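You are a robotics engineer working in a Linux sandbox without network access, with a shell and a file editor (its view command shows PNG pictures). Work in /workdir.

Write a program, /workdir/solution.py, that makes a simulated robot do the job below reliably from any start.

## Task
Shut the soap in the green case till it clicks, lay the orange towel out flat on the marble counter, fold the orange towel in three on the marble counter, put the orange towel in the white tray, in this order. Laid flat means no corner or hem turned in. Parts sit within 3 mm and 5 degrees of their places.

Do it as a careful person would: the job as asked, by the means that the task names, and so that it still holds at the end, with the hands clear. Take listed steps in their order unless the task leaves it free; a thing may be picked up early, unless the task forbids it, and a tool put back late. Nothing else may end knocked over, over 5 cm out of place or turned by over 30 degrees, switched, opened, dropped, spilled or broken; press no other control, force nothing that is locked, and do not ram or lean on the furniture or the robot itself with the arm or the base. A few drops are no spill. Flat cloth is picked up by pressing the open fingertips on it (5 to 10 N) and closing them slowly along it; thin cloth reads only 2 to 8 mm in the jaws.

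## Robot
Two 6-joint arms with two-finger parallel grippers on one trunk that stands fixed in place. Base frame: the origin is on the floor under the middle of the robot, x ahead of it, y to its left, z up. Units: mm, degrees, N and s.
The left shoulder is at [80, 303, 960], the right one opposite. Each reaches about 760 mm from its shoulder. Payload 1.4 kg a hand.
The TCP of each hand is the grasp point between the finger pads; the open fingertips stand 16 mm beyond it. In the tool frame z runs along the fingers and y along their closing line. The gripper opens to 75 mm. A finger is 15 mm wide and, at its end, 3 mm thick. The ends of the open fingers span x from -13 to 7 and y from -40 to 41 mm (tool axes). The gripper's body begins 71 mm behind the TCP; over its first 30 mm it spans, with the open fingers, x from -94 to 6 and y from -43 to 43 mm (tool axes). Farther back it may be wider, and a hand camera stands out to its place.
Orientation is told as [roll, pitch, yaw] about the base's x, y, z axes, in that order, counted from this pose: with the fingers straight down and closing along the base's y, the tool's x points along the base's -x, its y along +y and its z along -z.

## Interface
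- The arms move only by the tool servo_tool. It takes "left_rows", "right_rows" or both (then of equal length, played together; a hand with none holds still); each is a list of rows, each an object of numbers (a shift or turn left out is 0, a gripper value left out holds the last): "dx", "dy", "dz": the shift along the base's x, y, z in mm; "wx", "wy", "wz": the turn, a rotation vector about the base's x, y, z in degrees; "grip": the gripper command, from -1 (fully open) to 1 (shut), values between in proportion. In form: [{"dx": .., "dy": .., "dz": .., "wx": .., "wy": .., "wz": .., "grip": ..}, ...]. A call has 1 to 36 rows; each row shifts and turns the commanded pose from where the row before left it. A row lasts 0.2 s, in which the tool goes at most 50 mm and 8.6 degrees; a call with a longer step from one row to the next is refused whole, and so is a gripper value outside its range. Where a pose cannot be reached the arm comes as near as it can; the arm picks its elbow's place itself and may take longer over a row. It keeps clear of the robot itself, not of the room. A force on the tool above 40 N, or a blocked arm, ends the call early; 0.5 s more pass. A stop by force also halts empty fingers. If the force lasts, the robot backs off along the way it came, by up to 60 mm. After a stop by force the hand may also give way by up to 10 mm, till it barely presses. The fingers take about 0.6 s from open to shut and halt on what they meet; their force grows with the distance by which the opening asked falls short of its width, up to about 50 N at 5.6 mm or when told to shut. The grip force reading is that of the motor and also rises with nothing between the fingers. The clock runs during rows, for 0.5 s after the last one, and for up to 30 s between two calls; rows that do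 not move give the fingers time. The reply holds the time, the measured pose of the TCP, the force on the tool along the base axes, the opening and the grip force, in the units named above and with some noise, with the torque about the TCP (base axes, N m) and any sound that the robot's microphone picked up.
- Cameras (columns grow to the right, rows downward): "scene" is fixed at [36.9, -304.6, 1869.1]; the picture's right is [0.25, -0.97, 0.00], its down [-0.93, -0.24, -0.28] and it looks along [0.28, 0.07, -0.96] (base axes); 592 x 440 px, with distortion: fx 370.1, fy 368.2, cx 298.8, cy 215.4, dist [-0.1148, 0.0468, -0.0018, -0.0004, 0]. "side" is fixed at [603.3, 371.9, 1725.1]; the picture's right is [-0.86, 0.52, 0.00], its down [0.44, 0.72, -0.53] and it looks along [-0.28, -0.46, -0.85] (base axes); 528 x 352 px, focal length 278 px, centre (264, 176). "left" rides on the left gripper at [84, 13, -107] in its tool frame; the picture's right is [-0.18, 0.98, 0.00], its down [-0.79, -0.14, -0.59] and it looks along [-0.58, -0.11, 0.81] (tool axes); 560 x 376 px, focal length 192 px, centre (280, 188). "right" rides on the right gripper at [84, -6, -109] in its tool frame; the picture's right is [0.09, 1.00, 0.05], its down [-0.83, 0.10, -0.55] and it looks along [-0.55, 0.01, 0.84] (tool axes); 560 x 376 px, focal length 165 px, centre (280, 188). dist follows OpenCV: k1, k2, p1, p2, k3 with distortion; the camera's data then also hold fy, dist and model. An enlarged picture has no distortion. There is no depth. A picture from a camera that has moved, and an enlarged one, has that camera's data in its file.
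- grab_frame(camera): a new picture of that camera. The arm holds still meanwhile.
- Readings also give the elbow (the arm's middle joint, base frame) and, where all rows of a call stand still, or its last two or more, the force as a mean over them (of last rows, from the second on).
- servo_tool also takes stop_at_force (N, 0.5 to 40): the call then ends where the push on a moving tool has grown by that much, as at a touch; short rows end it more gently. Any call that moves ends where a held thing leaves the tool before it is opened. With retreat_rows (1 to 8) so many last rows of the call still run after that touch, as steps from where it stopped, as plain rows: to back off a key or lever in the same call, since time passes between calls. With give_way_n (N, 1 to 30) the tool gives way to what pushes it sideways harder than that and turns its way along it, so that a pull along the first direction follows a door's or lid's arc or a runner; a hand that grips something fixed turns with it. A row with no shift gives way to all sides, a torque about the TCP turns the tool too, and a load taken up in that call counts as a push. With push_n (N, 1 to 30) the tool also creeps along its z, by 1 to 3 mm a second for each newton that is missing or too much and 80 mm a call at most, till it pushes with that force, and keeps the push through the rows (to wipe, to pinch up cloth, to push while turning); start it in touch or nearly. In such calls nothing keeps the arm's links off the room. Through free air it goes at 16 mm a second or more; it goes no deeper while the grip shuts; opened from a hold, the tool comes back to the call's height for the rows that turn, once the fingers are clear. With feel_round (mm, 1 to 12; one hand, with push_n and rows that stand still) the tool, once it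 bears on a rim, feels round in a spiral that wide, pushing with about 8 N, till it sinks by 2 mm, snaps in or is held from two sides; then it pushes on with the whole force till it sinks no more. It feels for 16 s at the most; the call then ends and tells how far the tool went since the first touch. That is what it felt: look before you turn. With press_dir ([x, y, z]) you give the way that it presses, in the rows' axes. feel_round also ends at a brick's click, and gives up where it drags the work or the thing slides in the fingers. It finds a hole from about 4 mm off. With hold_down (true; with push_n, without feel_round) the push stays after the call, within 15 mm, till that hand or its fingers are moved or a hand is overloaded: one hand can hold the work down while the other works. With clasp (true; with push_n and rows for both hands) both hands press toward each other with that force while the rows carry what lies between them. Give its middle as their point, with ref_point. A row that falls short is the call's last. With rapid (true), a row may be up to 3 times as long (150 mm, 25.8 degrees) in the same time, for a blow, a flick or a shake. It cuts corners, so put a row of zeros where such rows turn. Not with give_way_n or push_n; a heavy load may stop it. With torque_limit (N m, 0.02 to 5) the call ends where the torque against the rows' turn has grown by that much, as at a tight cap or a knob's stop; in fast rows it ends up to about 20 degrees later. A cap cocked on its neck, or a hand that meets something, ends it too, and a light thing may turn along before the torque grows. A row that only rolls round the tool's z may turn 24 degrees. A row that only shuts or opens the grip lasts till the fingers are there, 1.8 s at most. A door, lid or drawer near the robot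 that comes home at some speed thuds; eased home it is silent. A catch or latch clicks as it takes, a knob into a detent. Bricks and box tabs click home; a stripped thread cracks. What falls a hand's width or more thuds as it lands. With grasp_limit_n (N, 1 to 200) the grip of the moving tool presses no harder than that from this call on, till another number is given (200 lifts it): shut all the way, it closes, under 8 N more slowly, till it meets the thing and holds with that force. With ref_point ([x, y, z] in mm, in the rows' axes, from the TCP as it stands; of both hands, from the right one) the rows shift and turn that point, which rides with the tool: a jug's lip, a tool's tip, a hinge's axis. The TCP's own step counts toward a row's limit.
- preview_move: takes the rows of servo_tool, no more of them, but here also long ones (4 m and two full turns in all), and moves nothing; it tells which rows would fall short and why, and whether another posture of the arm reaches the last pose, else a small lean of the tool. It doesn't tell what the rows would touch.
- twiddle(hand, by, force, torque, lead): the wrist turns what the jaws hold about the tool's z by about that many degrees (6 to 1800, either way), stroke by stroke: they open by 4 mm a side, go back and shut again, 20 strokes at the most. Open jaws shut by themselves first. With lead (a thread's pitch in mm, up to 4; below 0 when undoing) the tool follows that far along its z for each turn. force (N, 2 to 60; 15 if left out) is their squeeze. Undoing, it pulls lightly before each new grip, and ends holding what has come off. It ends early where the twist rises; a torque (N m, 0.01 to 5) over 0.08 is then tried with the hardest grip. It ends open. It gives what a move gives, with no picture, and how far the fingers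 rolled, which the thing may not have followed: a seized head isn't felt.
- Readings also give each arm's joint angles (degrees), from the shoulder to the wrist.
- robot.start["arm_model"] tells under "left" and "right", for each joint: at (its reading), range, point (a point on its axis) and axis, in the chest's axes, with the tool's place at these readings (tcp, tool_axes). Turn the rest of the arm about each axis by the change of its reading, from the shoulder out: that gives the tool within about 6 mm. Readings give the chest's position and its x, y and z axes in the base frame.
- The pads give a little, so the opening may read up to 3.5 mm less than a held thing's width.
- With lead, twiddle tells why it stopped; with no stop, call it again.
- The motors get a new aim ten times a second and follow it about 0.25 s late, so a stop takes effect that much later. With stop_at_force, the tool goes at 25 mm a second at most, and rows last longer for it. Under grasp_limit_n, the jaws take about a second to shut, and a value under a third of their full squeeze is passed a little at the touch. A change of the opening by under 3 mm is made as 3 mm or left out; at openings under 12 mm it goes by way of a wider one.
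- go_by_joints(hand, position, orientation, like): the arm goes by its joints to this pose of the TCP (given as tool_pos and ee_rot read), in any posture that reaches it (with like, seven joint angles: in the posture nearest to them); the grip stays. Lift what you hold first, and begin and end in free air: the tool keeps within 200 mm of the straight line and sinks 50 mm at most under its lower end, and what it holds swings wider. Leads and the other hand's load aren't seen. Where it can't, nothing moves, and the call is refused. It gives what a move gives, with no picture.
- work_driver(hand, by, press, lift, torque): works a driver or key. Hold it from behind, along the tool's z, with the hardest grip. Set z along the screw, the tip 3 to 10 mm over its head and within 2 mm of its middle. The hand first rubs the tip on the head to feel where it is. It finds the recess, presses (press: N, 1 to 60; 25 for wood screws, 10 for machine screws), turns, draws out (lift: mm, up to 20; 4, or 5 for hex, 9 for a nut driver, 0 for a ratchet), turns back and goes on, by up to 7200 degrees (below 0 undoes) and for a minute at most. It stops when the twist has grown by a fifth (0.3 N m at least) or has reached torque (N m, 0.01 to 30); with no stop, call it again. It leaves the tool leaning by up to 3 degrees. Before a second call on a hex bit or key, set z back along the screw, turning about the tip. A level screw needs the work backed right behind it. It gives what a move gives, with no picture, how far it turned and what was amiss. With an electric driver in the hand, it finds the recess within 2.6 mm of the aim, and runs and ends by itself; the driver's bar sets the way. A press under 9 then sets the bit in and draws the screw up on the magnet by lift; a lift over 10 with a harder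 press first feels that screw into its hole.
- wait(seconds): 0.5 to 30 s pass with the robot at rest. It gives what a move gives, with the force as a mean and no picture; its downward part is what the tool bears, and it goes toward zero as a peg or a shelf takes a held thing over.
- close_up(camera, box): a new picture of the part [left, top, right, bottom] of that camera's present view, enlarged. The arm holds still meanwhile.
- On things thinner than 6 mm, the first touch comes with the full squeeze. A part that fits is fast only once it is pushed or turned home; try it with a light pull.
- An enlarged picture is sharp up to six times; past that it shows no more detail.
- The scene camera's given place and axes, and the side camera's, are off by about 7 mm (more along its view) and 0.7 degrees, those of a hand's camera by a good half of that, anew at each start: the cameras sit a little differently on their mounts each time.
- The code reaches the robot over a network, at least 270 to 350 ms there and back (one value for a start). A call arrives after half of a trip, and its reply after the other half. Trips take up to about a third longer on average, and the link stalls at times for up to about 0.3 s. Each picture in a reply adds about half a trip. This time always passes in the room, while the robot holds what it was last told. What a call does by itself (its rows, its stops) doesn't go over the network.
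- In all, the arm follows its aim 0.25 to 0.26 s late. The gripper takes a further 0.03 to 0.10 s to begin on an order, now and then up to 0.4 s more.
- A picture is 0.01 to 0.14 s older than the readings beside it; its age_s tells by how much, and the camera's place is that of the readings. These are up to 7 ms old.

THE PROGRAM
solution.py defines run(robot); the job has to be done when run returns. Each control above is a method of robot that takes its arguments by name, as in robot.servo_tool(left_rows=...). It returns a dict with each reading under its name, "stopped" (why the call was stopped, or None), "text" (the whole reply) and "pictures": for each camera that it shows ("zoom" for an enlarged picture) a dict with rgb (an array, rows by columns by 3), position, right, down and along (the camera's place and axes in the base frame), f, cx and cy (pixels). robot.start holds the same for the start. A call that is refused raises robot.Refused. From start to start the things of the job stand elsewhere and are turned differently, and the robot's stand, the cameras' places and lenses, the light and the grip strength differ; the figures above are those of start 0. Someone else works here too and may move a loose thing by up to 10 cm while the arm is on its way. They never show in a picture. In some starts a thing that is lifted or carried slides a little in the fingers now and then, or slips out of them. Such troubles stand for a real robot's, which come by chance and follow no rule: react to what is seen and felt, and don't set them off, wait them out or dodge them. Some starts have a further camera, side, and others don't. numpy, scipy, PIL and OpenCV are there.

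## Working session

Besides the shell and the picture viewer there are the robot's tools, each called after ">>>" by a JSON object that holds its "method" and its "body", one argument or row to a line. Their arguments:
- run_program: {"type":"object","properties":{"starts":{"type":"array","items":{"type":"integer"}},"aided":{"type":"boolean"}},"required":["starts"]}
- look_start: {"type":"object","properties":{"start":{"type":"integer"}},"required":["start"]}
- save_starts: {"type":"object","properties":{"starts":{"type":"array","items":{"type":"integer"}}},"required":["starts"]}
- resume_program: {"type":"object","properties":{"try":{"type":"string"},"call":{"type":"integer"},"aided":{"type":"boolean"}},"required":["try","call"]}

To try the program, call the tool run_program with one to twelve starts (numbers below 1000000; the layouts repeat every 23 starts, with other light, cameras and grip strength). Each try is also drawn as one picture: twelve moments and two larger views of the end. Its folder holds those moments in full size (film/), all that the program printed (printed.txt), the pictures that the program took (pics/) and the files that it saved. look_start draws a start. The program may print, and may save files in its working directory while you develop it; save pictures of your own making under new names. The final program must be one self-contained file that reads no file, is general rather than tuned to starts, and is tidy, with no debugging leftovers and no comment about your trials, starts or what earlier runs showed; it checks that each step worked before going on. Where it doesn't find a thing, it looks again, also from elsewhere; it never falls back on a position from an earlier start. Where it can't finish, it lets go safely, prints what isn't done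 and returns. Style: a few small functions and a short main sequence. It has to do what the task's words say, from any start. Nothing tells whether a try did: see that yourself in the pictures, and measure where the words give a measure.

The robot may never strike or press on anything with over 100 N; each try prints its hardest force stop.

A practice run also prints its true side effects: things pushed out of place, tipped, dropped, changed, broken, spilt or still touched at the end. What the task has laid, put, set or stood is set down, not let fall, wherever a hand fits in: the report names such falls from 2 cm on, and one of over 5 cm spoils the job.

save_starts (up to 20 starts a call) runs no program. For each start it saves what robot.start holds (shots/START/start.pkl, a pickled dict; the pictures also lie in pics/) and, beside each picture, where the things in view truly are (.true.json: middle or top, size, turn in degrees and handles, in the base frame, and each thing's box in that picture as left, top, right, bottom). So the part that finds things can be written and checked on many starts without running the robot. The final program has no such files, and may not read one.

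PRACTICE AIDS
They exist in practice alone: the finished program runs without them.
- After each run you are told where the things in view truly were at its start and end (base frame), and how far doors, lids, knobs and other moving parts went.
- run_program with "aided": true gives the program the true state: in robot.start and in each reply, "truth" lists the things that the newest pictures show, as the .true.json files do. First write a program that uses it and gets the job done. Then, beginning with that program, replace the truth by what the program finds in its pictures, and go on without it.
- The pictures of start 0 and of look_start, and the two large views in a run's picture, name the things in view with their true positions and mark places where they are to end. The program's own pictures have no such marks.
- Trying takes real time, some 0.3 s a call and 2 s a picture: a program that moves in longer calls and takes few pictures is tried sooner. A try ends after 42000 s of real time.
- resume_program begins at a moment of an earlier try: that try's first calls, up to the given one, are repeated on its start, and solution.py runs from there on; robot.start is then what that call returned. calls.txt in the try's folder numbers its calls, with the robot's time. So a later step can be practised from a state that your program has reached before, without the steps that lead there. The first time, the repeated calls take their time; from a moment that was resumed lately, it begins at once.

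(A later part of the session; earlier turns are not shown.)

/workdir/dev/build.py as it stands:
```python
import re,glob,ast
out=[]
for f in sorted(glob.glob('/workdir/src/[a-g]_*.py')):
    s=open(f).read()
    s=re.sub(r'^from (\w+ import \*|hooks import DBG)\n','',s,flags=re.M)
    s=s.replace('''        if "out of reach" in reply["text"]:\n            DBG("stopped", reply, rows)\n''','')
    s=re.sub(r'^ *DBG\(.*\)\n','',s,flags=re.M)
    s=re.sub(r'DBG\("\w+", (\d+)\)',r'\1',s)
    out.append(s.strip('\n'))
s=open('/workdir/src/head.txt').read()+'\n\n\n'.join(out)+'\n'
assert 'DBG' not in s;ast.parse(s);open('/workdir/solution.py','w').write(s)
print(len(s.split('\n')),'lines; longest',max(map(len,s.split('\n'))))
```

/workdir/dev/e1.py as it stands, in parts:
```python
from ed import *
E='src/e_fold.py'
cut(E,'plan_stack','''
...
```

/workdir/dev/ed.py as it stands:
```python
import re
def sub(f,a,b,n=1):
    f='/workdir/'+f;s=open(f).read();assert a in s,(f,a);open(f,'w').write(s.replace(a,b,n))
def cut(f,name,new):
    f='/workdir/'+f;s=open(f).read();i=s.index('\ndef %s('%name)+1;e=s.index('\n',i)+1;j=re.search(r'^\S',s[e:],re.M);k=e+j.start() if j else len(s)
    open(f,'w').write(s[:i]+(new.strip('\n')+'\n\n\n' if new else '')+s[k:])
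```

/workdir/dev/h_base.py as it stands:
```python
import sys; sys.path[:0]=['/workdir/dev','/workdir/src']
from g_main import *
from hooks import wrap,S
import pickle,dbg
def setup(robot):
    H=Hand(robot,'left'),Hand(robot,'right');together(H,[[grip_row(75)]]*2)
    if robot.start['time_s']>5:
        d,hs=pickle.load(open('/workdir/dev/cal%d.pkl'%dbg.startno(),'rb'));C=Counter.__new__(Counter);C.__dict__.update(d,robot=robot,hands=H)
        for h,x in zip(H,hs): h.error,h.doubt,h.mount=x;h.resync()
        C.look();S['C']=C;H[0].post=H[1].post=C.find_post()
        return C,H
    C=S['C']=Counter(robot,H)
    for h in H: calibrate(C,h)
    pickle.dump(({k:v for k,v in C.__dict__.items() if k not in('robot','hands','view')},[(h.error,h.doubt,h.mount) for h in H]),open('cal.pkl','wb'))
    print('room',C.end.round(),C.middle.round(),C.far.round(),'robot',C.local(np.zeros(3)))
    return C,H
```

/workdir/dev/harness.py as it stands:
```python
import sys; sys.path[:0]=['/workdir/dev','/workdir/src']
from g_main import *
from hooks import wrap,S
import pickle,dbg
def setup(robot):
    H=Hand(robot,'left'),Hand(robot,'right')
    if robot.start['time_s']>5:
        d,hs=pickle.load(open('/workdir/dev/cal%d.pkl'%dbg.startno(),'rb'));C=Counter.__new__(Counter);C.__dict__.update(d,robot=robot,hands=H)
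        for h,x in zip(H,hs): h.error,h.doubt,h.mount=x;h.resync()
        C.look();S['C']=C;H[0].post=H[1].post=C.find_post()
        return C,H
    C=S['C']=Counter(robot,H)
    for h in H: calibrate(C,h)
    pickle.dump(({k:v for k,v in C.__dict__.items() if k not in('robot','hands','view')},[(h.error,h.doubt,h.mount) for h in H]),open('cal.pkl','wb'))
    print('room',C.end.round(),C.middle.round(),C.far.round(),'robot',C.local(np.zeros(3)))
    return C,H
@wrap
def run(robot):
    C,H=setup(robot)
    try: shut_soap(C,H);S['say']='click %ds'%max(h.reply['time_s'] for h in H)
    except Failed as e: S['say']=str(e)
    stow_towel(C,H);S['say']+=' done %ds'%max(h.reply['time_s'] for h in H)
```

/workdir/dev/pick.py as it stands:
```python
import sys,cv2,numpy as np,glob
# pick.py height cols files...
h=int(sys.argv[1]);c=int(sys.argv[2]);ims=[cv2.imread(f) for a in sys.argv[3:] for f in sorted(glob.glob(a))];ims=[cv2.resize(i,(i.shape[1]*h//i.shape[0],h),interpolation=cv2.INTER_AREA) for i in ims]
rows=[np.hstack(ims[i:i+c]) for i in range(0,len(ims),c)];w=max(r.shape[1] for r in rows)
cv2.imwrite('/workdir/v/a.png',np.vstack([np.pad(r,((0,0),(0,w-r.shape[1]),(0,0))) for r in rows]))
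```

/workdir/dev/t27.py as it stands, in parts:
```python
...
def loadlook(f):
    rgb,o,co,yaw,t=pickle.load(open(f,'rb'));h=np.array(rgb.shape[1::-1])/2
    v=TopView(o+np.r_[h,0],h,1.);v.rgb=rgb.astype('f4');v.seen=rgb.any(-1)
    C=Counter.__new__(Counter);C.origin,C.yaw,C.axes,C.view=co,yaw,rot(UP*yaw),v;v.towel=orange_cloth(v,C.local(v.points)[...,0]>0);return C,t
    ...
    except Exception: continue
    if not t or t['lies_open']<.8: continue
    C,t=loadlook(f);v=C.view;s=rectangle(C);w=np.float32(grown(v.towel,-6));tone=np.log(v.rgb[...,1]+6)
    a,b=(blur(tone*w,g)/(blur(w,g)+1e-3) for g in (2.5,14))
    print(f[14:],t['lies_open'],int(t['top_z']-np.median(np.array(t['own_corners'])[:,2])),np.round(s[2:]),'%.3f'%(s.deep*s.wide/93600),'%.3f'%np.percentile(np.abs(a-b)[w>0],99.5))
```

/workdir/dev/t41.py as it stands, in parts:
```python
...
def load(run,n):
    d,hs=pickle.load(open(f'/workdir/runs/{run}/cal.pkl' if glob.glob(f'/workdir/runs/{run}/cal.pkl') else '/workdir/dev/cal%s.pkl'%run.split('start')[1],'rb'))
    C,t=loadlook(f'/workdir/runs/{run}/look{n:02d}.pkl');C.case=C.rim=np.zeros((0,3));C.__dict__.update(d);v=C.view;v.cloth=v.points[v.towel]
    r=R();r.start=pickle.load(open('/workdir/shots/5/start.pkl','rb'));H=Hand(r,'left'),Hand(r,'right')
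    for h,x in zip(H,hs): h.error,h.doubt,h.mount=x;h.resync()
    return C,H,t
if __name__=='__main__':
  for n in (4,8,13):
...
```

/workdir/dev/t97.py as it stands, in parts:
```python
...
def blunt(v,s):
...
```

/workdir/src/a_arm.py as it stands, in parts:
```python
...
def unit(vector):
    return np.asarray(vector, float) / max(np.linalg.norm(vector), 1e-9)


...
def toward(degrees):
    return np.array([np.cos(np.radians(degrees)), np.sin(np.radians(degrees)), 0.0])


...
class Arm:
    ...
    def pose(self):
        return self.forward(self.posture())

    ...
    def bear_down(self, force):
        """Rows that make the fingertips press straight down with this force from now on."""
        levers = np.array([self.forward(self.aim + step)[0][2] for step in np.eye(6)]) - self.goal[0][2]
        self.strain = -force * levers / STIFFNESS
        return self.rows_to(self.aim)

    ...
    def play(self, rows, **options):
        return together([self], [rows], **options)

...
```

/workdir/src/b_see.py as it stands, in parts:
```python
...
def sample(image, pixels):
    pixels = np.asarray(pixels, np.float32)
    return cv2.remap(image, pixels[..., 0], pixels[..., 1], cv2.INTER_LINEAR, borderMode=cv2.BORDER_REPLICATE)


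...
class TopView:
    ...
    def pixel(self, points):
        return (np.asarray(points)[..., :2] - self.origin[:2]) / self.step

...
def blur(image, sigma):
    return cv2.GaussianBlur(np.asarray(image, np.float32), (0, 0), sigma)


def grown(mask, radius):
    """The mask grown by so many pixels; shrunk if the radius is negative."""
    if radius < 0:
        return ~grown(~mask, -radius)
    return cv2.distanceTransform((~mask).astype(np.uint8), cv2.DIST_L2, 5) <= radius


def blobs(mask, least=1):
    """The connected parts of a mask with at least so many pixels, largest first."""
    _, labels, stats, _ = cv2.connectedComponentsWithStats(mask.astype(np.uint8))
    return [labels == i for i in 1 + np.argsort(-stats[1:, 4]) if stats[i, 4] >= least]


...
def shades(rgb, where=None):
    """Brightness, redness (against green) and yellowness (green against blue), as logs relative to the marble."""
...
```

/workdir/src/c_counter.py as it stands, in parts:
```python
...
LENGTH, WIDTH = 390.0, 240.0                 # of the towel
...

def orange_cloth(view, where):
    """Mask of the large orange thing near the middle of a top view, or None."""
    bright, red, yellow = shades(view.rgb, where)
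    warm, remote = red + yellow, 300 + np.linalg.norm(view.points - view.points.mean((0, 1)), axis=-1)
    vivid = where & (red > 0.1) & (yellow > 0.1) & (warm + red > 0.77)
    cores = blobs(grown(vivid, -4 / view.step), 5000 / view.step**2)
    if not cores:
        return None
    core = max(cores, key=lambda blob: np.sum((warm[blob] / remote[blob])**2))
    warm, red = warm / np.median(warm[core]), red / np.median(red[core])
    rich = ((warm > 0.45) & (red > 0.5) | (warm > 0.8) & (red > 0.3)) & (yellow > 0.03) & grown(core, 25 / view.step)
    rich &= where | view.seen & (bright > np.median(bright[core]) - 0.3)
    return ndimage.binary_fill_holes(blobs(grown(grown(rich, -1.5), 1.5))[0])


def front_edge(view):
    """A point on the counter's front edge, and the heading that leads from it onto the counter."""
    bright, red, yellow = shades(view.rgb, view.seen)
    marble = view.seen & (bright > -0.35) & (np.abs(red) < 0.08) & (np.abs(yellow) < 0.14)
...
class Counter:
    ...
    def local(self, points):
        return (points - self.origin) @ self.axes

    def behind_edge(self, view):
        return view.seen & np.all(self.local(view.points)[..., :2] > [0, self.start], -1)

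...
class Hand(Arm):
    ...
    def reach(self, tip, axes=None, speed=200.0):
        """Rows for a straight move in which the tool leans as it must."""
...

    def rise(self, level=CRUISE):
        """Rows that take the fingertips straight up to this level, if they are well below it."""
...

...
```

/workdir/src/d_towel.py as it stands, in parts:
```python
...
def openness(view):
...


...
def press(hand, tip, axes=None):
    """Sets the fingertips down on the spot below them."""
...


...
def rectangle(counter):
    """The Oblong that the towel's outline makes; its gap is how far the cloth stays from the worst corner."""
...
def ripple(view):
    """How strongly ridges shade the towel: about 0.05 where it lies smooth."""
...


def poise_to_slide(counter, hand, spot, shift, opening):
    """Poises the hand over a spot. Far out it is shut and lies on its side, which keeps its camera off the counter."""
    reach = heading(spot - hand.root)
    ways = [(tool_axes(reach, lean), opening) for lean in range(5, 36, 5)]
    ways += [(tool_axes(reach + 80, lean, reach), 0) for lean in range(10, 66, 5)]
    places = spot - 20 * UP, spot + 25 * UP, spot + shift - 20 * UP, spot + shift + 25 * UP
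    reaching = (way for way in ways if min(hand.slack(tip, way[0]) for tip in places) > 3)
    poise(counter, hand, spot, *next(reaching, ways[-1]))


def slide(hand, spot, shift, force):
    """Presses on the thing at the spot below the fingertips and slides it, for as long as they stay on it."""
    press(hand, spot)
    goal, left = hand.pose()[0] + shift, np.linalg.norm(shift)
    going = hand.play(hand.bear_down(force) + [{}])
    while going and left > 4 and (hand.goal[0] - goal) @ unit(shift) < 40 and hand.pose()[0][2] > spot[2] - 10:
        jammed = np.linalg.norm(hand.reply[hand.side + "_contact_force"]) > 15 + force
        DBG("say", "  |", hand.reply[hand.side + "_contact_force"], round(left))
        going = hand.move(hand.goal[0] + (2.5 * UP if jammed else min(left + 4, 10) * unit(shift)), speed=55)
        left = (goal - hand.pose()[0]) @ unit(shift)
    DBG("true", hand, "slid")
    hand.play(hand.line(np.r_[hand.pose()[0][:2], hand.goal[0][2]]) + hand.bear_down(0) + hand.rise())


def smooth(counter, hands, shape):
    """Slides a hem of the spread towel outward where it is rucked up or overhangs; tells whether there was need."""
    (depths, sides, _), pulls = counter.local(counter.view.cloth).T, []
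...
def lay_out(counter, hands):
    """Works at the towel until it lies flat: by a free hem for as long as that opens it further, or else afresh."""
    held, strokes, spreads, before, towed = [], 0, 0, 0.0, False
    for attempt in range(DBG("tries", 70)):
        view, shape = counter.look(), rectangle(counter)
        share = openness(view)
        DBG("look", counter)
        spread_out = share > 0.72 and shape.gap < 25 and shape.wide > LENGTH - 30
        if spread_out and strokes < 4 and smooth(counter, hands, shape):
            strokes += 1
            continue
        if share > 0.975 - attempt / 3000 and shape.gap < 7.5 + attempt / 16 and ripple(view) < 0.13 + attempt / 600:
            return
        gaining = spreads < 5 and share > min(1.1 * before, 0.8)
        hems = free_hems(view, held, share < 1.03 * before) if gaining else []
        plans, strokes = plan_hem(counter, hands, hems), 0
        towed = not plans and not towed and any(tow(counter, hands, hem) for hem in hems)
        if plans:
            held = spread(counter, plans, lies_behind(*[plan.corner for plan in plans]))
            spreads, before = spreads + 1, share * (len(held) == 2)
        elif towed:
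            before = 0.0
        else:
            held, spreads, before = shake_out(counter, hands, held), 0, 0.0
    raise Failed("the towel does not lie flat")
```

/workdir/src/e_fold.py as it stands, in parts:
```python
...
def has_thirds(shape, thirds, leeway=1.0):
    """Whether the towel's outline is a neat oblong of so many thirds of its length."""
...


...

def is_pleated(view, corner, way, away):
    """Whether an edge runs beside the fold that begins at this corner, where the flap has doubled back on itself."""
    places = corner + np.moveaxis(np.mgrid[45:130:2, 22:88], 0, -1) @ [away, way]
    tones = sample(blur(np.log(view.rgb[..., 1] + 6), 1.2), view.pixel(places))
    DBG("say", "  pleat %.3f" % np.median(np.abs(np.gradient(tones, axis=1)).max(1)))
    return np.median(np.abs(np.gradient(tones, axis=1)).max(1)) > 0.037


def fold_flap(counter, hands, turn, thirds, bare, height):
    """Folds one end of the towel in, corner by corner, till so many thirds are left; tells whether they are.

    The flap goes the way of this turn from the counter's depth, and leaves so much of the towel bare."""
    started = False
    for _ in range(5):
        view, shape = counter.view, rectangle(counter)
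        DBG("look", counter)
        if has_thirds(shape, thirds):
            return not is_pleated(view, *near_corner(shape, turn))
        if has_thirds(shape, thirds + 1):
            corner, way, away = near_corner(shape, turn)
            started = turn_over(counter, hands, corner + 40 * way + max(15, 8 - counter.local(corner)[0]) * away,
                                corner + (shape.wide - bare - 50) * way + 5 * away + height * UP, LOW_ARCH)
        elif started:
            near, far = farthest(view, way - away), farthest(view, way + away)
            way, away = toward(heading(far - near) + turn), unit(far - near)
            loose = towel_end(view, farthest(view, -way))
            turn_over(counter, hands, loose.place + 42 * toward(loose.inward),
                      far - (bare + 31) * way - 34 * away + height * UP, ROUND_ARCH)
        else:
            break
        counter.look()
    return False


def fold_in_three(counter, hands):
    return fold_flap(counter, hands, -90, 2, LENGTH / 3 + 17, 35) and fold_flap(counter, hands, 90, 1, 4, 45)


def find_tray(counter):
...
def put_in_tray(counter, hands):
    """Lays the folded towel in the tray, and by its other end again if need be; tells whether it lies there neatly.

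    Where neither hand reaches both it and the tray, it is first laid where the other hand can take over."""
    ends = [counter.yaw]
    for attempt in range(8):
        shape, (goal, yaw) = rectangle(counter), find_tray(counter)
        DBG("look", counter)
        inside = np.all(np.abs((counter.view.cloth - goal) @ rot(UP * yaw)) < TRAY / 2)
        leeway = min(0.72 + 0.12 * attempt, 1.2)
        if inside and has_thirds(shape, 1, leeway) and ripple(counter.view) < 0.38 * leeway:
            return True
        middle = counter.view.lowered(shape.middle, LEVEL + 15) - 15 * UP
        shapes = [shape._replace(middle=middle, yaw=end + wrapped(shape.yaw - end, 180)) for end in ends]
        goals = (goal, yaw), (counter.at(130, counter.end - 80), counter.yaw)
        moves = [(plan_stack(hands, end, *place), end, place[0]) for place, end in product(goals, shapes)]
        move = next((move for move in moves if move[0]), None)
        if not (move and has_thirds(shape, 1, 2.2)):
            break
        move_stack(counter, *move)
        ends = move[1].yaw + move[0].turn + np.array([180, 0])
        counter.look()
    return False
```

View /workdir/v/a.png

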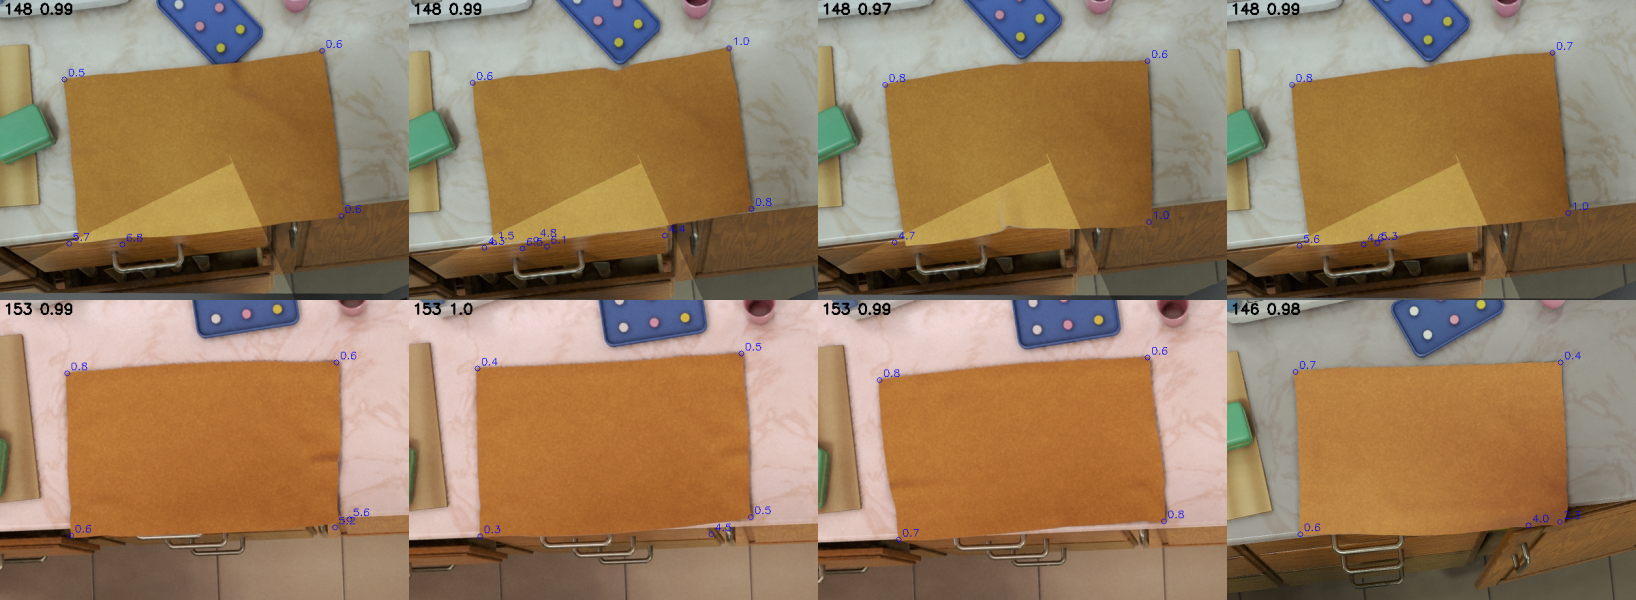

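```bash
cd /workdir/dev; cat t27.py | head -20; cat > t103.py <<'E'
from t41 import *
from multiprocessing import Pool
def variant(view, where, tol):
    tones = bright, red, yellow = shades(view.rgb, where)
    warm, remote = red + yellow, 300 + np.linalg.norm(view.points - view.points.mean((0, 1)), axis=-1)
    vivid = where & (red > 0.1) & (yellow > 0.1) & (warm + red > 0.77)
    cores = blobs(grown(vivid, -4 / view.step), 5000 / view.step**2)
    core = max(cores, key=lambda blob: np.sum((warm[blob] / remote[blob])**2))
    warm, red = warm / np.median(warm[core]), red / np.median(red[core])
    distance, (rows, columns) = ndimage.distance_transform_edt(~core, view.step, return_indices=True)
    rich = ((warm > 0.45) & (red > 0.5) | (warm > 0.8) & (red > 0.3)) & (yellow > 0.03) & (distance <= 25)
    if tol is None: rich &= where | view.seen & (bright > np.median(bright[core]) - 0.3)
    else: rich &= where | grown(grown(np.all(np.abs(tones - tones[:, rows, columns]).T < tol[:3], -1).T,-tol[3]),tol[3]+2)
    return ndimage.binary_fill_holes(blobs(grown(grown(rich, -1.5), 1.5))[0])
T=[None,(.15,.1,.1,3),(.12,.07,.09,3),(.12,.07,.09,5),(.2,.1,.14,5)]
def one(f):
    t=pickle.load(open(f,'rb'))[4]
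    if not t or t['lies_open']<.955: return
    C,t=loadlook(f);v=C.view;o=[];C.start=-np.inf
    for tol in T:
        v.towel=variant(v,C.behind_edge(v),tol);v.cloth=v.points[v.towel];s=rectangle(C);o.append((openness(v),s.gap,C.local(v.cloth)[:,0].min(),ripple(v)))
    return f[14:-4].replace('_start',':').replace('/look',' '),t['lies_open'],C.local(np.array(t['own_corners']))[:,0].min(),o
if __name__=='__main__':
    R_=[r for r in Pool(2).map(one,sorted(glob.glob('/workdir/runs/0[89]*/look*.pkl'))) if r]
    for f,op,nr,o in R_:
        if np.ptp(np.array(o),axis=0)[1]>1.5 or np.ptp(np.array(o),axis=0)[0]>.015: print(f,op,int(nr),*['| %.2f g%d n%d r%.2f'%x for x in o])
    print(len(R_),np.mean([r[3] for r in R_],0).round(2).tolist())
E
sed -i 's/C=Counter.__new__(Counter);/C=Counter.__new__(Counter);C.start=-np.inf;/' t27.py h_base.py harness.py; python t103.py
```

```text
import sys,glob,pickle; sys.path[:0]=['/workdir/dev','/workdir/src']
from f_soap import *
def loadlook(f):
    rgb,o,co,yaw,t=pickle.load(open(f,'rb'));h=np.array(rgb.shape[1::-1])/2
    v=TopView(o+np.r_[h,0],h,1.);v.rgb=rgb.astype('f4');v.seen=rgb.any(-1)
    C=Counter.__new__(Counter);C.origin,C.yaw,C.axes,C.view=co,yaw,rot(UP*yaw),v;v.towel=orange_cloth(v,C.local(v.points)[...,0]>0);return C,t
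if __name__=='__main__':
  for f in sorted(glob.glob('/workdir/runs/0[123]*/look*.pkl')):
    try: t=pickle.load(open(f,'rb'))[4]
    except Exception: continue
    if not t or t['lies_open']<.8: continue
    C,t=loadlook(f);v=C.view;s=rectangle(C);w=np.float32(grown(v.towel,-6));tone=np.log(v.rgb[...,1]+6)
    a,b=(blur(tone*w,g)/(blur(w,g)+1e-3) for g in (2.5,14))
    print(f[14:],t['lies_open'],int(t['top_z']-np.median(np.array(t['own_corners'])[:,2])),np.round(s[2:]),'%.3f'%(s.deep*s.wide/93600),'%.3f'%np.percentile(np.abs(a-b)[w>0],99.5))
080:127 02 0.96 -27 | 0.99 g19 n-20 r0.06 | 0.95 g19 n-20 r0.06 | 0.95 g18 n-20 r0.06 | 0.95 g17 n-20 r0.06 | 0.97 g20 n-20 r0.06
082:127 01 0.98 -15 | 1.02 g7 n-18 r0.07 | 1.02 g9 n-18 r0.07 | 1.02 g9 n-18 r0.07 | 1.02 g9 n-18 r0.07 | 1.02 g9 n-18 r0.07
084:127 01 0.99 -6 | 1.03 g6 n-7 r0.11 | 1.03 g6 n-7 r0.11 | 1.03 g7 n-7 r0.11 | 1.03 g7 n-7 r0.11 | 1.03 g7 n-7 r0.11
085:132 20 0.96 -27 | 0.98 g6 n-20 r0.05 | 0.95 g6 n-20 r0.05 | 0.95 g6 n-20 r0.05 | 0.95 g6 n-20 r0.05 | 0.96 g6 n-20 r0.05
085:133 20 1.0 -20 | 1.02 g3 n-16 r0.06 | 1.02 g3 n-17 r0.06 | 1.02 g3 n-17 r0.06 | 1.02 g4 n-17 r0.06 | 1.02 g4 n-18 r0.06
085:133 29 0.96 -23 | 0.98 g9 n-20 r0.09 | 0.96 g9 n-20 r0.09 | 0.96 g9 n-20 r0.09 | 0.96 g9 n-20 r0.09 | 0.97 g11 n-20 r0.09
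085:133 30 1.0 -29 | 1.02 g4 n-20 r0.05 | 1.02 g4 n-20 r0.05 | 1.02 g5 n-20 r0.05 | 1.02 g6 n-20 r0.05 | 1.02 g5 n-20 r0.05
085:133 31 1.0 -16 | 1.03 g3 n-11 r0.05 | 1.03 g4 n-12 r0.05 | 1.03 g3 n-12 r0.05 | 1.03 g4 n-12 r0.05 | 1.03 g4 n-12 r0.05
088:139 11 0.96 -10 | 0.99 g6 n-20 r0.17 | 0.99 g7 n-20 r0.17 | 0.99 g7 n-20 r0.17 | 0.99 g8 n-20 r0.17 | 0.99 g8 n-20 r0.17
088:139 12 0.98 -10 | 1.01 g5 n-19 r0.06 | 1.01 g7 n-20 r0.06 | 1.01 g7 n-20 r0.06 | 1.01 g7 n-20 r0.06 | 1.01 g7 n-20 r0.06
088:139 13 0.98 -8 | 1.01 g4 n-18 r0.06 | 1.01 g6 n-19 r0.06 | 1.01 g6 n-19 r0.06 | 1.01 g6 n-19 r0.06 | 1.01 g6 n-20 r0.06
088:141 15 0.98 -17 | 1.04 g7 n-13 r0.08 | 1.04 g8 n-13 r0.08 | 1.04 g8 n-13 r0.08 | 1.04 g9 n-13 r0.08 | 1.04 g9 n-13 r0.08
088:141 16 0.99 -9 | 1.05 g6 n-11 r0.07 | 1.05 g7 n-13 r0.07 | 1.05 g9 n-12 r0.07 | 1.05 g9 n-12 r0.07 | 1.05 g8 n-13 r0.07
094:146 10 0.98 -19 | 1.02 g8 n-20 r0.04 | 1.01 g8 n-20 r0.04 | 1.01 g7 n-20 r0.04 | 1.01 g9 n-20 r0.04 | 1.02 g7 n-20 r0.04
094:148 06 0.96 0 | 0.98 g9 n-20 r0.16 | 0.95 g7 n-20 r0.12 | 0.95 g7 n-20 r0.12 | 0.95 g8 n-20 r0.12 | 0.96 g9 n-20 r0.12
094:148 07 0.99 5 | 1.02 g4 n-20 r0.15 | 1.01 g7 n-18 r0.11 | 1.01 g6 n-18 r0.11 | 1.01 g9 n-18 r0.11 | 1.01 g8 n-18 r0.11
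094:148 08 0.99 5 | 1.03 g3 n-20 r0.15 | 1.01 g7 n-18 r0.11 | 1.01 g8 n-18 r0.11 | 1.01 g8 n-18 r0.11 | 1.01 g8 n-18 r0.11
094:148 09 0.96 14 | 0.99 g4 n-20 r0.13 | 0.97 g8 n-20 r0.12 | 0.97 g9 n-20 r0.11 | 0.97 g9 n-20 r0.11 | 0.98 g9 n-20 r0.12
094:148 10 0.99 13 | 1.02 g7 n-20 r0.31 | 0.99 g4 n-9 r0.11 | 0.99 g4 n-8 r0.11 | 0.99 g6 n-8 r0.11 | 0.99 g5 n-10 r0.11
094:148 18 0.97 -1 | 1.00 g7 n-20 r0.17 | 0.98 g6 n-20 r0.11 | 0.98 g7 n-20 r0.11 | 0.98 g7 n-20 r0.11 | 0.98 g5 n-20 r0.11
094:148 19 0.99 3 | 1.02 g7 n-20 r0.28 | 1.00 g5 n-19 r0.11 | 1.00 g5 n-19 r0.11 | 1.00 g5 n-19 r0.11 | 1.00 g5 n-19 r0.11
094:148 20 0.99 7 | 1.03 g8 n-20 r0.30 | 1.01 g4 n-14 r0.11 | 1.00 g4 n-14 r0.11 | 1.00 g4 n-14 r0.11 | 1.01 g4 n-14 r0.11
094:148 24 0.97 2 | 1.02 g7 n-20 r0.16 | 0.98 g7 n-20 r0.11 | 0.98 g7 n-19 r0.11 | 0.98 g8 n-19 r0.11 | 0.99 g7 n-20 r0.11
094:148 25 0.99 6 | 1.04 g6 n-20 r0.19 | 1.01 g4 n-17 r0.12 | 1.01 g5 n-16 r0.11 | 1.01 g5 n-16 r0.11 | 1.01 g5 n-17 r0.11
094:148 26 0.97 18 | 1.00 g6 n-20 r0.14 | 0.98 g9 n-17 r0.11 | 0.98 g9 n-17 r0.11 | 0.98 g9 n-17 r0.11 | 0.98 g9 n-17 r0.11
094:149 10 0.99 -41 | 1.05 g5 n-20 r0.05 | 1.04 g3 n-20 r0.05 | 1.03 g3 n-20 r0.05 | 1.03 g3 n-20 r0.05 | 1.04 g5 n-20 r0.05
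094:150 08 0.98 0 | 1.03 g2 n-20 r0.06 | 1.00 g7 n-13 r0.06 | 1.00 g7 n-13 r0.06 | 1.00 g8 n-13 r0.06 | 1.01 g7 n-13 r0.06
094:150 09 0.98 0 | 1.04 g3 n-20 r0.06 | 1.01 g7 n-7 r0.05 | 1.01 g7 n-7 r0.05 | 1.01 g7 n-7 r0.05 | 1.01 g7 n-7 r0.05
094:150 10 1.0 4 | 1.05 g4 n-20 r0.06 | 1.02 g7 n-2 r0.04 | 1.02 g7 n-2 r0.04 | 1.02 g7 n-2 r0.04 | 1.02 g7 n-2 r0.04
094:152 10 0.96 -38 | 1.02 g8 n-20 r0.03 | 1.01 g7 n-20 r0.03 | 1.01 g6 n-20 r0.03 | 1.01 g7 n-20 r0.03 | 1.01 g6 n-20 r0.03
094:152 11 0.97 -36 | 1.04 g3 n-20 r0.04 | 1.02 g3 n-20 r0.04 | 1.02 g2 n-20 r0.04 | 1.02 g2 n-20 r0.04 | 1.02 g3 n-20 r0.04
094:152 12 0.96 -28 | 1.05 g6 n-20 r0.03 | 1.03 g4 n-12 r0.03 | 1.03 g3 n-12 r0.03 | 1.03 g4 n-12 r0.03 | 1.03 g4 n-12 r0.03
094:153 26 0.99 -7 | 1.05 g4 n-20 r0.06 | 1.05 g7 n-20 r0.06 | 1.05 g8 n-20 r0.06 | 1.05 g8 n-20 r0.06 | 1.05 g8 n-20 r0.06
094:153 27 0.99 -8 | 1.07 g12 n-20 r0.05 | 1.05 g6 n-20 r0.05 | 1.05 g6 n-19 r0.05 | 1.05 g6 n-19 r0.05 | 1.06 g6 n-20 r0.05
094:153 28 1.0 7 | 1.07 g10 n-20 r0.05 | 1.05 g5 n-7 r0.05 | 1.05 g5 n-7 r0.05 | 1.05 g5 n-7 r0.05 | 1.06 g5 n-7 r0.05
094:153 37 0.98 6 | 1.05 g9 n-20 r0.05 | 1.03 g8 n-5 r0.05 | 1.03 g8 n-5 r0.05 | 1.03 g8 n-5 r0.05 | 1.03 g8 n-5 r0.05
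69 [[1.02, 7.54, -16.63, 0.08], [1.01, 7.79, -14.92, 0.07], [1.01, 7.78, -14.81, 0.07], [1.01, 8.16, -14.79, 0.07], [1.01, 8.05, -15.07, 0.07]]
```

```bash
cd /workdir/dev; cat > /tmp/e.py <<'E'
from ed import *
cut('src/c_counter.py','orange_cloth','''def orange_cloth(view, where):
    """Mask of the large orange thing near the middle of a top view, or None.

    Off the counter, where wood of nearly its colour shows, only what goes on in just its shade counts."""
    tones = _, red, yellow = shades(view.rgb, where)
    warm, remote = red + yellow, 300 + np.linalg.norm(view.points - view.points.mean((0, 1)), axis=-1)
    vivid = where & (red > 0.1) & (yellow > 0.1) & (warm + red > 0.77)
    cores = blobs(grown(vivid, -4 / view.step), 5000 / view.step**2)
    if not cores:
        return None
    core = max(cores, key=lambda blob: np.sum((warm[blob] / remote[blob])**2))
    warm, red = warm / np.median(warm[core]), red / np.median(red[core])
    distance, (rows, columns) = ndimage.distance_transform_edt(~core, view.step, return_indices=True)
    rich = ((warm > 0.45) & (red > 0.5) | (warm > 0.8) & (red > 0.3)) & (yellow > 0.03) & (distance <= 25)
    alike = np.all([np.abs(tone - tone[rows, columns]) < most for tone, most in zip(tones, (0.15, 0.1, 0.1))], 0)
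    rich &= where | grown(grown(alike, -3), 5)
    return ndimage.binary_fill_holes(blobs(grown(grown(rich, -1.5), 1.5))[0])
''')
sub('src/d_towel.py','''def poise_to_slide(''','''def bluntness(view, yaw):
    """How much the bluntest corner of the spread towel lacks of a sharp tip, as where that is turned in."""
    areas, depths = np.arange(300, 4000), [np.sort(view.cloth @ toward(yaw + turn)) for turn in range(45, 360, 90)]
    return max(b / a / 2 for a, b, _ in (np.polyfit(depth[areas] - depth[0], areas, 2) for depth in depths))


def poise_to_slide(''')
cut('src/d_towel.py','slide','''def slide(hand, spot, shift, force):
    """Presses on the thing at the spot below the fingertips and slides it, for as long as they stay on it."""
    press(hand, spot)
    goal, left = hand.pose()[0] + shift, np.linalg.norm(shift)
    going = hand.play(hand.bear_down(force) + [{}])
    for _ in range(7 + int(left / 7)):
        if not going or left < 4 or (hand.goal[0] - goal) @ unit(shift) > 40 or hand.pose()[0][2] < spot[2] - 10:
            break
        jammed = np.linalg.norm(hand.reply[hand.side + "_contact_force"]) > 15 + force
        DBG("say", "  |", hand.reply[hand.side + "_contact_force"], round(left))
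        step = 2.5 * UP if jammed else min(left + 4, 10) * unit(shift)
        going = hand.play(hand.reach(hand.goal[0] + step, speed=55))
        left = (goal - hand.pose()[0]) @ unit(shift)
    DBG("true", hand, "slid")
    hand.play(hand.reach(np.r_[hand.pose()[0][:2], hand.goal[0][2]]) + hand.bear_down(0) + hand.rise())
''')
E
PYTHONPATH=. python /tmp/e.py; cat > t104.py <<'E'
from t97 import *
from multiprocessing import Pool
def one(f):
    t=pickle.load(open(f,'rb'))[4]
    if not t or t['lies_open']<.92: return
    C,t=loadlook(f);v=C.view;v.cloth=v.points[v.towel];s=rectangle(C)
    if s.gap>20: return
    B=blunt(v,s);ims=[]
    areas=np.arange(300,4000);o=[]
    for turn in range(45,360,90):
        p=v.cloth@toward(s.yaw+turn);d=np.sort(p);a,b,_=np.polyfit(d[areas]-d[0],areas,2);o.append((b/a/2,v.cloth[p.argmin()]+15*toward(s.yaw+turn)))
    b,P=max(o,key=lambda x:x[0])
    return f[14:-4].replace('_start',':').replace('/look',' '),b,max(x[0] for x in B),s.gap,openness(v),t['lies_open'],cv2.getRectSubPix(v.rgb.astype('u1'),(100,100),tuple(map(float,v.pixel(P))))
if __name__=='__main__':
    R_=sorted([r for r in Pool(2).map(one,sorted(glob.glob('/workdir/runs/0[3-9]*/look*.pkl'))) if r],key=lambda r:r[1])
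    print(len(R_),np.percentile([r[1] for r in R_],[10,30,50,60,70,80,90]).round(1));ims=[]
    sel=[r for r in R_ if 3.8<r[1]<16];sel=sel[::len(sel)//56+1]
    for r in sel: im=cv2.resize(r[6],None,fx=1.15,fy=1.15);cv2.putText(im,'%.1f %.0f g%.0f'%r[1:4],(2,12),0,.42,(0,0,255),1);ims.append(im)
    ims+=[ims[0]*0]*(-len(ims)%14);cv2.imwrite('/workdir/v/a.png',np.vstack([np.hstack(ims[i:i+14]) for i in range(0,len(ims),14)])[...,::-1])
E
python t104.py
```

```text
128 [1.6 2.7 3.8 4.3 5.4 6.4 7.7]
```

View /workdir/v/a.png

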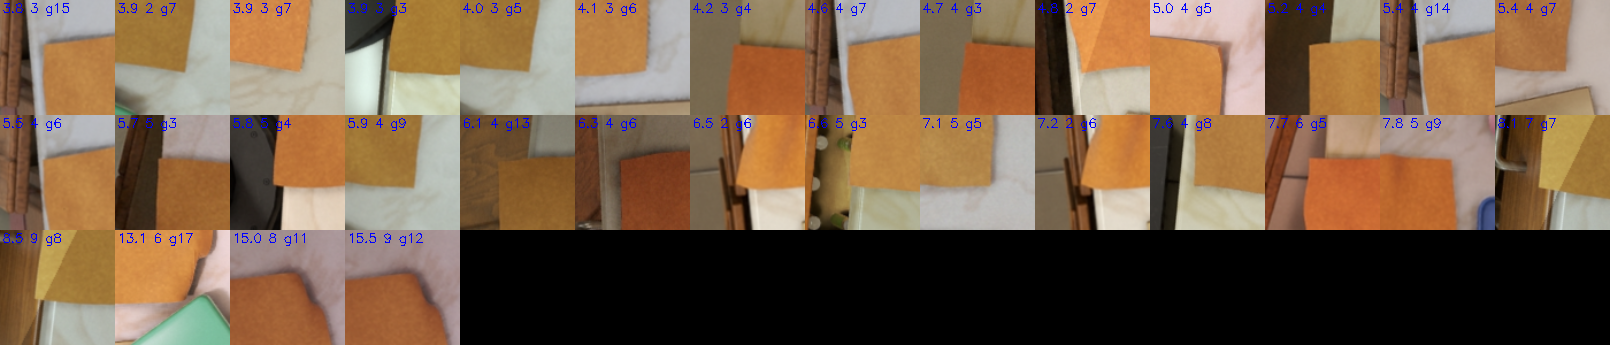

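```bash
cd /workdir/dev; cat > /tmp/e.py <<'E'
from ed import *
sub('src/d_towel.py','''        if share > 0.975 - attempt / 3000 and shape.gap < 7.5 + attempt / 16 and ripple(view) < 0.13 + attempt / 600:
''','''        if spread_out and lies_flat(view, shape, 1 + attempt / 100):
''')
sub('src/d_towel.py','''def poise_to_slide(''','''def lies_flat(view, shape, leeway):
    """Whether the towel shows its whole face, without ridges, and all four corners."""
    lack = 1 - openness(view)
    whole = lack < 0 or lack < 0.026 * leeway and ripple(view) < 0.13 * leeway
    return whole and shape.gap < 12 * leeway and bluntness(view, shape.yaw) < 9.5 * leeway


def poise_to_slide(''')
cut('src/e_fold.py','is_pleated','''def is_pleated(view, flat, corner, way, away):
    """Whether an edge runs beside the fold that begins at this corner, where the flap has doubled back on itself.

    Edges that also show in the view of the flat towel are those of shadows."""
    places = corner + np.moveaxis(np.mgrid[45:130:2, 22:88], 0, -1) @ [away, way]
    tones = [sample(blur(np.log(either.rgb[..., 1] + 6), 1.2), either.pixel(places)) for either in (view, flat)]
    edges, shadows = np.abs(np.gradient(tones, axis=2)).max(2)
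    DBG("say", "  pleat %.3f %.3f" % (np.median(edges), np.median(shadows)))
    return np.mean((edges > 0.037) & (shadows < 0.03)) > 0.5
''')
sub('src/e_fold.py','def fold_flap(counter, hands, turn,','def fold_flap(counter, hands, flat, turn,')
sub('src/e_fold.py','is_pleated(view, *near','is_pleated(view, flat, *near')
cut('src/e_fold.py','fold_in_three','''def fold_in_three(counter, hands):
    flat = counter.view
    return all(fold_flap(counter, hands, flat, *flap) for flap in ((-90, 2, LENGTH / 3 + 17, 35), (90, 1, 4, 45)))
''')
sub('src/e_fold.py','''        leeway = min(0.72 + 0.12 * attempt, 1.2)
        if inside and has_thirds(shape, 1, leeway) and ripple(counter.view) < 0.38 * leeway:
''','''        leeway = 0.72 + 0.12 * attempt
        if inside and has_thirds(shape, 1, min(leeway, 1.2)) and ripple(counter.view) < 0.38 * leeway:
''')
E
PYTHONPATH=. python /tmp/e.py; cd ..; python dev/build.py; for s in 149 152 153; do grep "LOOK\|pleat" runs/094_start$s/log.txt | tail -8 | cut -c1-48|tr '\n' ';'; echo; done;  python dev/pick.py 230 6 $(ls runs/094_start149/d*.png | tail -4)  $(ls runs/094_start153/d*.png | tail -5) $(ls runs/094_start152/d*.png | tail -5|head -3); grep -v "^  |" runs/094_start153/log.txt | head -60 | cut -c1-150
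```

```text
1753 lines; longest 120
LOOK d30 596s 0.67 236x263 g3 r0.16 0.64 [[199, ;  pleat 0.018;LOOK d31 626s 0.41 218x177 g30 r0.26 0.41 [[186,;LOOK d32 655s 0.34 235x134 g6 r0.27 0.34 [[192, ;  pleat 0.012;LOOK d33 704s 0.39 264x136 g9 r0.27 0.36 [[280, ;LOOK d34 749s 0.34 234x137 g21 r0.23 0.32 [[68, ;LOOK d35 796s 0.38 256x138 g8 r0.32 0.35 [[304, ;
LOOK d52 687s 0.75 242x289 g21 r0.38 0.71 [[98, ;LOOK d53 713s 0.73 243x282 g19 r0.38 0.7 [[107, ;LOOK d54 744s 0.71 251x263 g5 r0.22 0.66 [[217, ;  pleat 0.012;LOOK d55 772s 0.43 241x167 g27 r0.21 0.42 [[214,;LOOK d56 803s 0.39 268x136 g8 r0.14 0.36 [[221, ;  pleat 0.011;LOOK d57 848s 0.35 248x132 g5 r0.14 0.33 [[237, ;
  pleat 0.014;LOOK d99 2103s 0.44 248x168 g26 r0.40 0.41 [[132;LOOK d100 2127s 0.43 249x166 g25 r0.38 0.41 [[14;LOOK d101 2160s 0.37 259x136 g5 r0.10 0.35 [[245;  pleat 0.013;LOOK d102 2208s 0.36 247x134 g12 r0.10 0.33 [[24;LOOK d103 2254s 0.38 251x141 g11 r0.07 0.35 [[29;LOOK d104 2293s 0.38 248x142 g9 r0.14 0.36 [[298;
mount [-0.5 -2.4 -0.4] touch 3.1 -0.22
mount [-3.2  0.4  3.9] touch 5.0 -0.11
room 149.0 -81.0 258.0 robot [-466.8   26.4 -765. ]
  case 1 -0 0% t0 100;  pinch left at [152. 190.] yaw -11 lean 25 err [ 1.6 -0.7  0.6] 3.1   | [-4.1, 0.8, 10.3] 46
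   slid  case ([627.0, 243.0, 785.0], -24.0, 0) [751.0, 249.0, 785.0] -174.0
  case 1 1 0% t0 100;  pinch left at [163. 233.] yaw -7 lean 24 err [ 4.9  0.6 -0.1] 3.9   | [-3.6, 0.6, 11.0] 58
   slid  case ([575.0, 234.0, 785.0], -23.0, 0) [751.0, 249.0, 785.0] -174.0
take 11.0 left 5.0
  soap -0 0 0% t0 100;w 35.3
  soap 0 3 0% t1 89;  soap -1 -0 0% t0 98;  case 6 -2 0% t0 90;  soap 0 1 0% t1 98;  case 0 -0 0% t0 94;   down  cake [ 0.5  1.3 46. ] 0.0 0 
  soap -0 -0 0% t0 98;  case 1 1 0% t0 82;  soap 0 -0 0% t0 97;  case 0 0 0% t0 83;   down  cake [ 1.8  0.8 27. ] 0.0 1 
  soap -0 0 0% t0 98;  case -0 0 0% t0 78;   down  cake [ 0.4 -0.9 16. ] 0.0 0 
   free  cake [ 0.4 -0.9  7. ] 0.0 0 
  case 1 -1 0% t0 100;  soap 1 -0 1% t0 99;seen [-0.2  0.8  0.3]
take 5.0 left -15.0
  case 1 -1 0% t0 100;w 55.4
  case -1 -1 0% t2 86;   free  cake [-0.1  1.   7. ] 0.0 0 
  case 0 -1 0% t0 99;  pinch left at [ 79. 256.] yaw -5 lean 20 err [3.5 0.2 2.3] 5.2   | [-4.3, 2.2, 12.8] 49
   slid  cake [ 5.1 -0.5  6. ] 0.0 0 case ([590.0, 244.0, 785.0], -96.0, 0) [751.0, 249.0, 785.0] -174.0
  case 1 1 0% t0 100;  soap 4 1 0% t1 99;seen [ 3.8  0.3 -0.2]
take 3.0 left -20.0
  soap 2 -3 1% t0 100;w 35.1
stopped: stopped in row 3 (left hand): the held thing left the tool; the commanded p []
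   free  cake [-4.  -0.6  7. ] -4.0 0 
take 3.0 left -20.0
  soap 3 -3 1% t6 97;w 35.6
  soap -2 -0 0% t0 88;  soap 0 -0 0% t0 89;  case -1 4 0% t0 100;   down  cake [ 1.7 -3.7 41. ] 1.0 0 
  soap 0 0 0% t0 95;  case 2 -1 0% t0 97;  soap 1 -0 0% t0 95;  case -1 -1 0% t0 97;   down  cake [ 0.8  1.2 25. ] 0.0 0 
  soap 0 -0 0% t1 94;  case 1 0 0% t0 85;  soap -2 0 0% t1 92;  case 1 -1 0% t0 89;  soap 1 0 0% t0 95;  case -0 1 0% t0 90;  soap -1 -0 0% t0 94;  ca
   free  cake [1.  0.2 7. ] -1.0 0 
  case 1 -1 0% t0 100;  soap 1 -0 1% t0 99;seen [ 0.5  0.6 -0.6]
ns   lid -3 -3 -1% t8 94;  pinch left at [285. 241.] yaw 70 lean 50 err [4.  1.2 3.3] 2.3   | [-17.2, -0.4, 10.2] 76
   slid  cake [-0.8 -1.2  7. ] -1.0 0 case ([589.0, 247.0, 785.0], -101.0, 0) [673.0, 240.0, 786.0] -173.0
  case 1 -1 0% t0 100;  soap 1 -0 1% t1 99;seen [ 0.4  0.6 -1.2]
take 3.0 left -20.0
  case 1 -1 0% t0 96;w 55.1
  case -0 -1 0% t1 79;   free  cake [0. 0. 7.] -1.0 0 
  case -0 2 0% t0 100;  soap -0 3 1% t1 99;seen [ 0.2  0.6 -1.2]
  lid 0 -3 0% t0 91;  pinch left at [212. 230.] yaw 73 lean 29 err [ 4.3 -0.5  1.6] 2.9   | [0.0, 1.5, 11.2] 44
   slid  cake [0. 0. 7.] -1.0 0 case ([549.0, 253.0, 785.0], -96.0, 0) [642.0, 236.0, 786.0] -173.0
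  case 0 -0 0% t0 100;  soap 1 0 1% t1 99;seen [ 0.1  0.5 -1.5]
take 22.0 left -30.0
  lid 3 0 -2% t2 87;w 59.6
  lid 3 0 1% t10 92;   free  cake [-0.1  1.   7. ] -1.0 0 
  case -0 1 0% t0 100;  soap -0 1 1% t1 99;seen [-0.   0.6 -1.3]
take 5.0 left -30.0
  lid 0 -3 0% t0 97;w 55.6
  lid 3 1 1% t0 100;  case 1 -0 0% t0 100;   down   lid [-0.1  1.  49. ] 0.0 0 
  case -1 0 0% t0 100;   down   lid [-0.1  1.  27. ] 0.0 0 
   down   lid [-3.1  0.7 19. ] 0.0 0 
   squeezed   lid [-5.  -0.7 16. ] 0.0 5 case ([551.0, 253.0, 785.0], -98.0, 0)
   free   lid [-5.  -0.7 16. ] 0.0 5 
   pushed   lid [ 0.  0. 14.] 0.0 0 case ([555.0, 252.0, 785.0], -97.0, 0)
   18 {'heard': 'snap'}  lid [ 1.   0.1 13. ] 0.0 0 

LOOK d71 677s 0.34 217x150 g30 r0.54 0.33 [[147, -247, 8], [269, -334, 8], [353, -331, 13], [82, -409, 10]]
  pinch right at [ 112. -404.] yaw 19 lean 20 err [ 2.5 -0.7  3.4] 4.2 c3 29 w 5.2

LOOK d72 733s 0.37 118x323 g40 r0.40 0.36 [[120, -66, 19], [201, -109, 13], [40, -116, 9], [61, 148, 8]]
  pinch left at [ 89. 120.] yaw -80 lean 25 err [ 1.  -0.8  4.6] 6.4 c3 39 w 7.7
```

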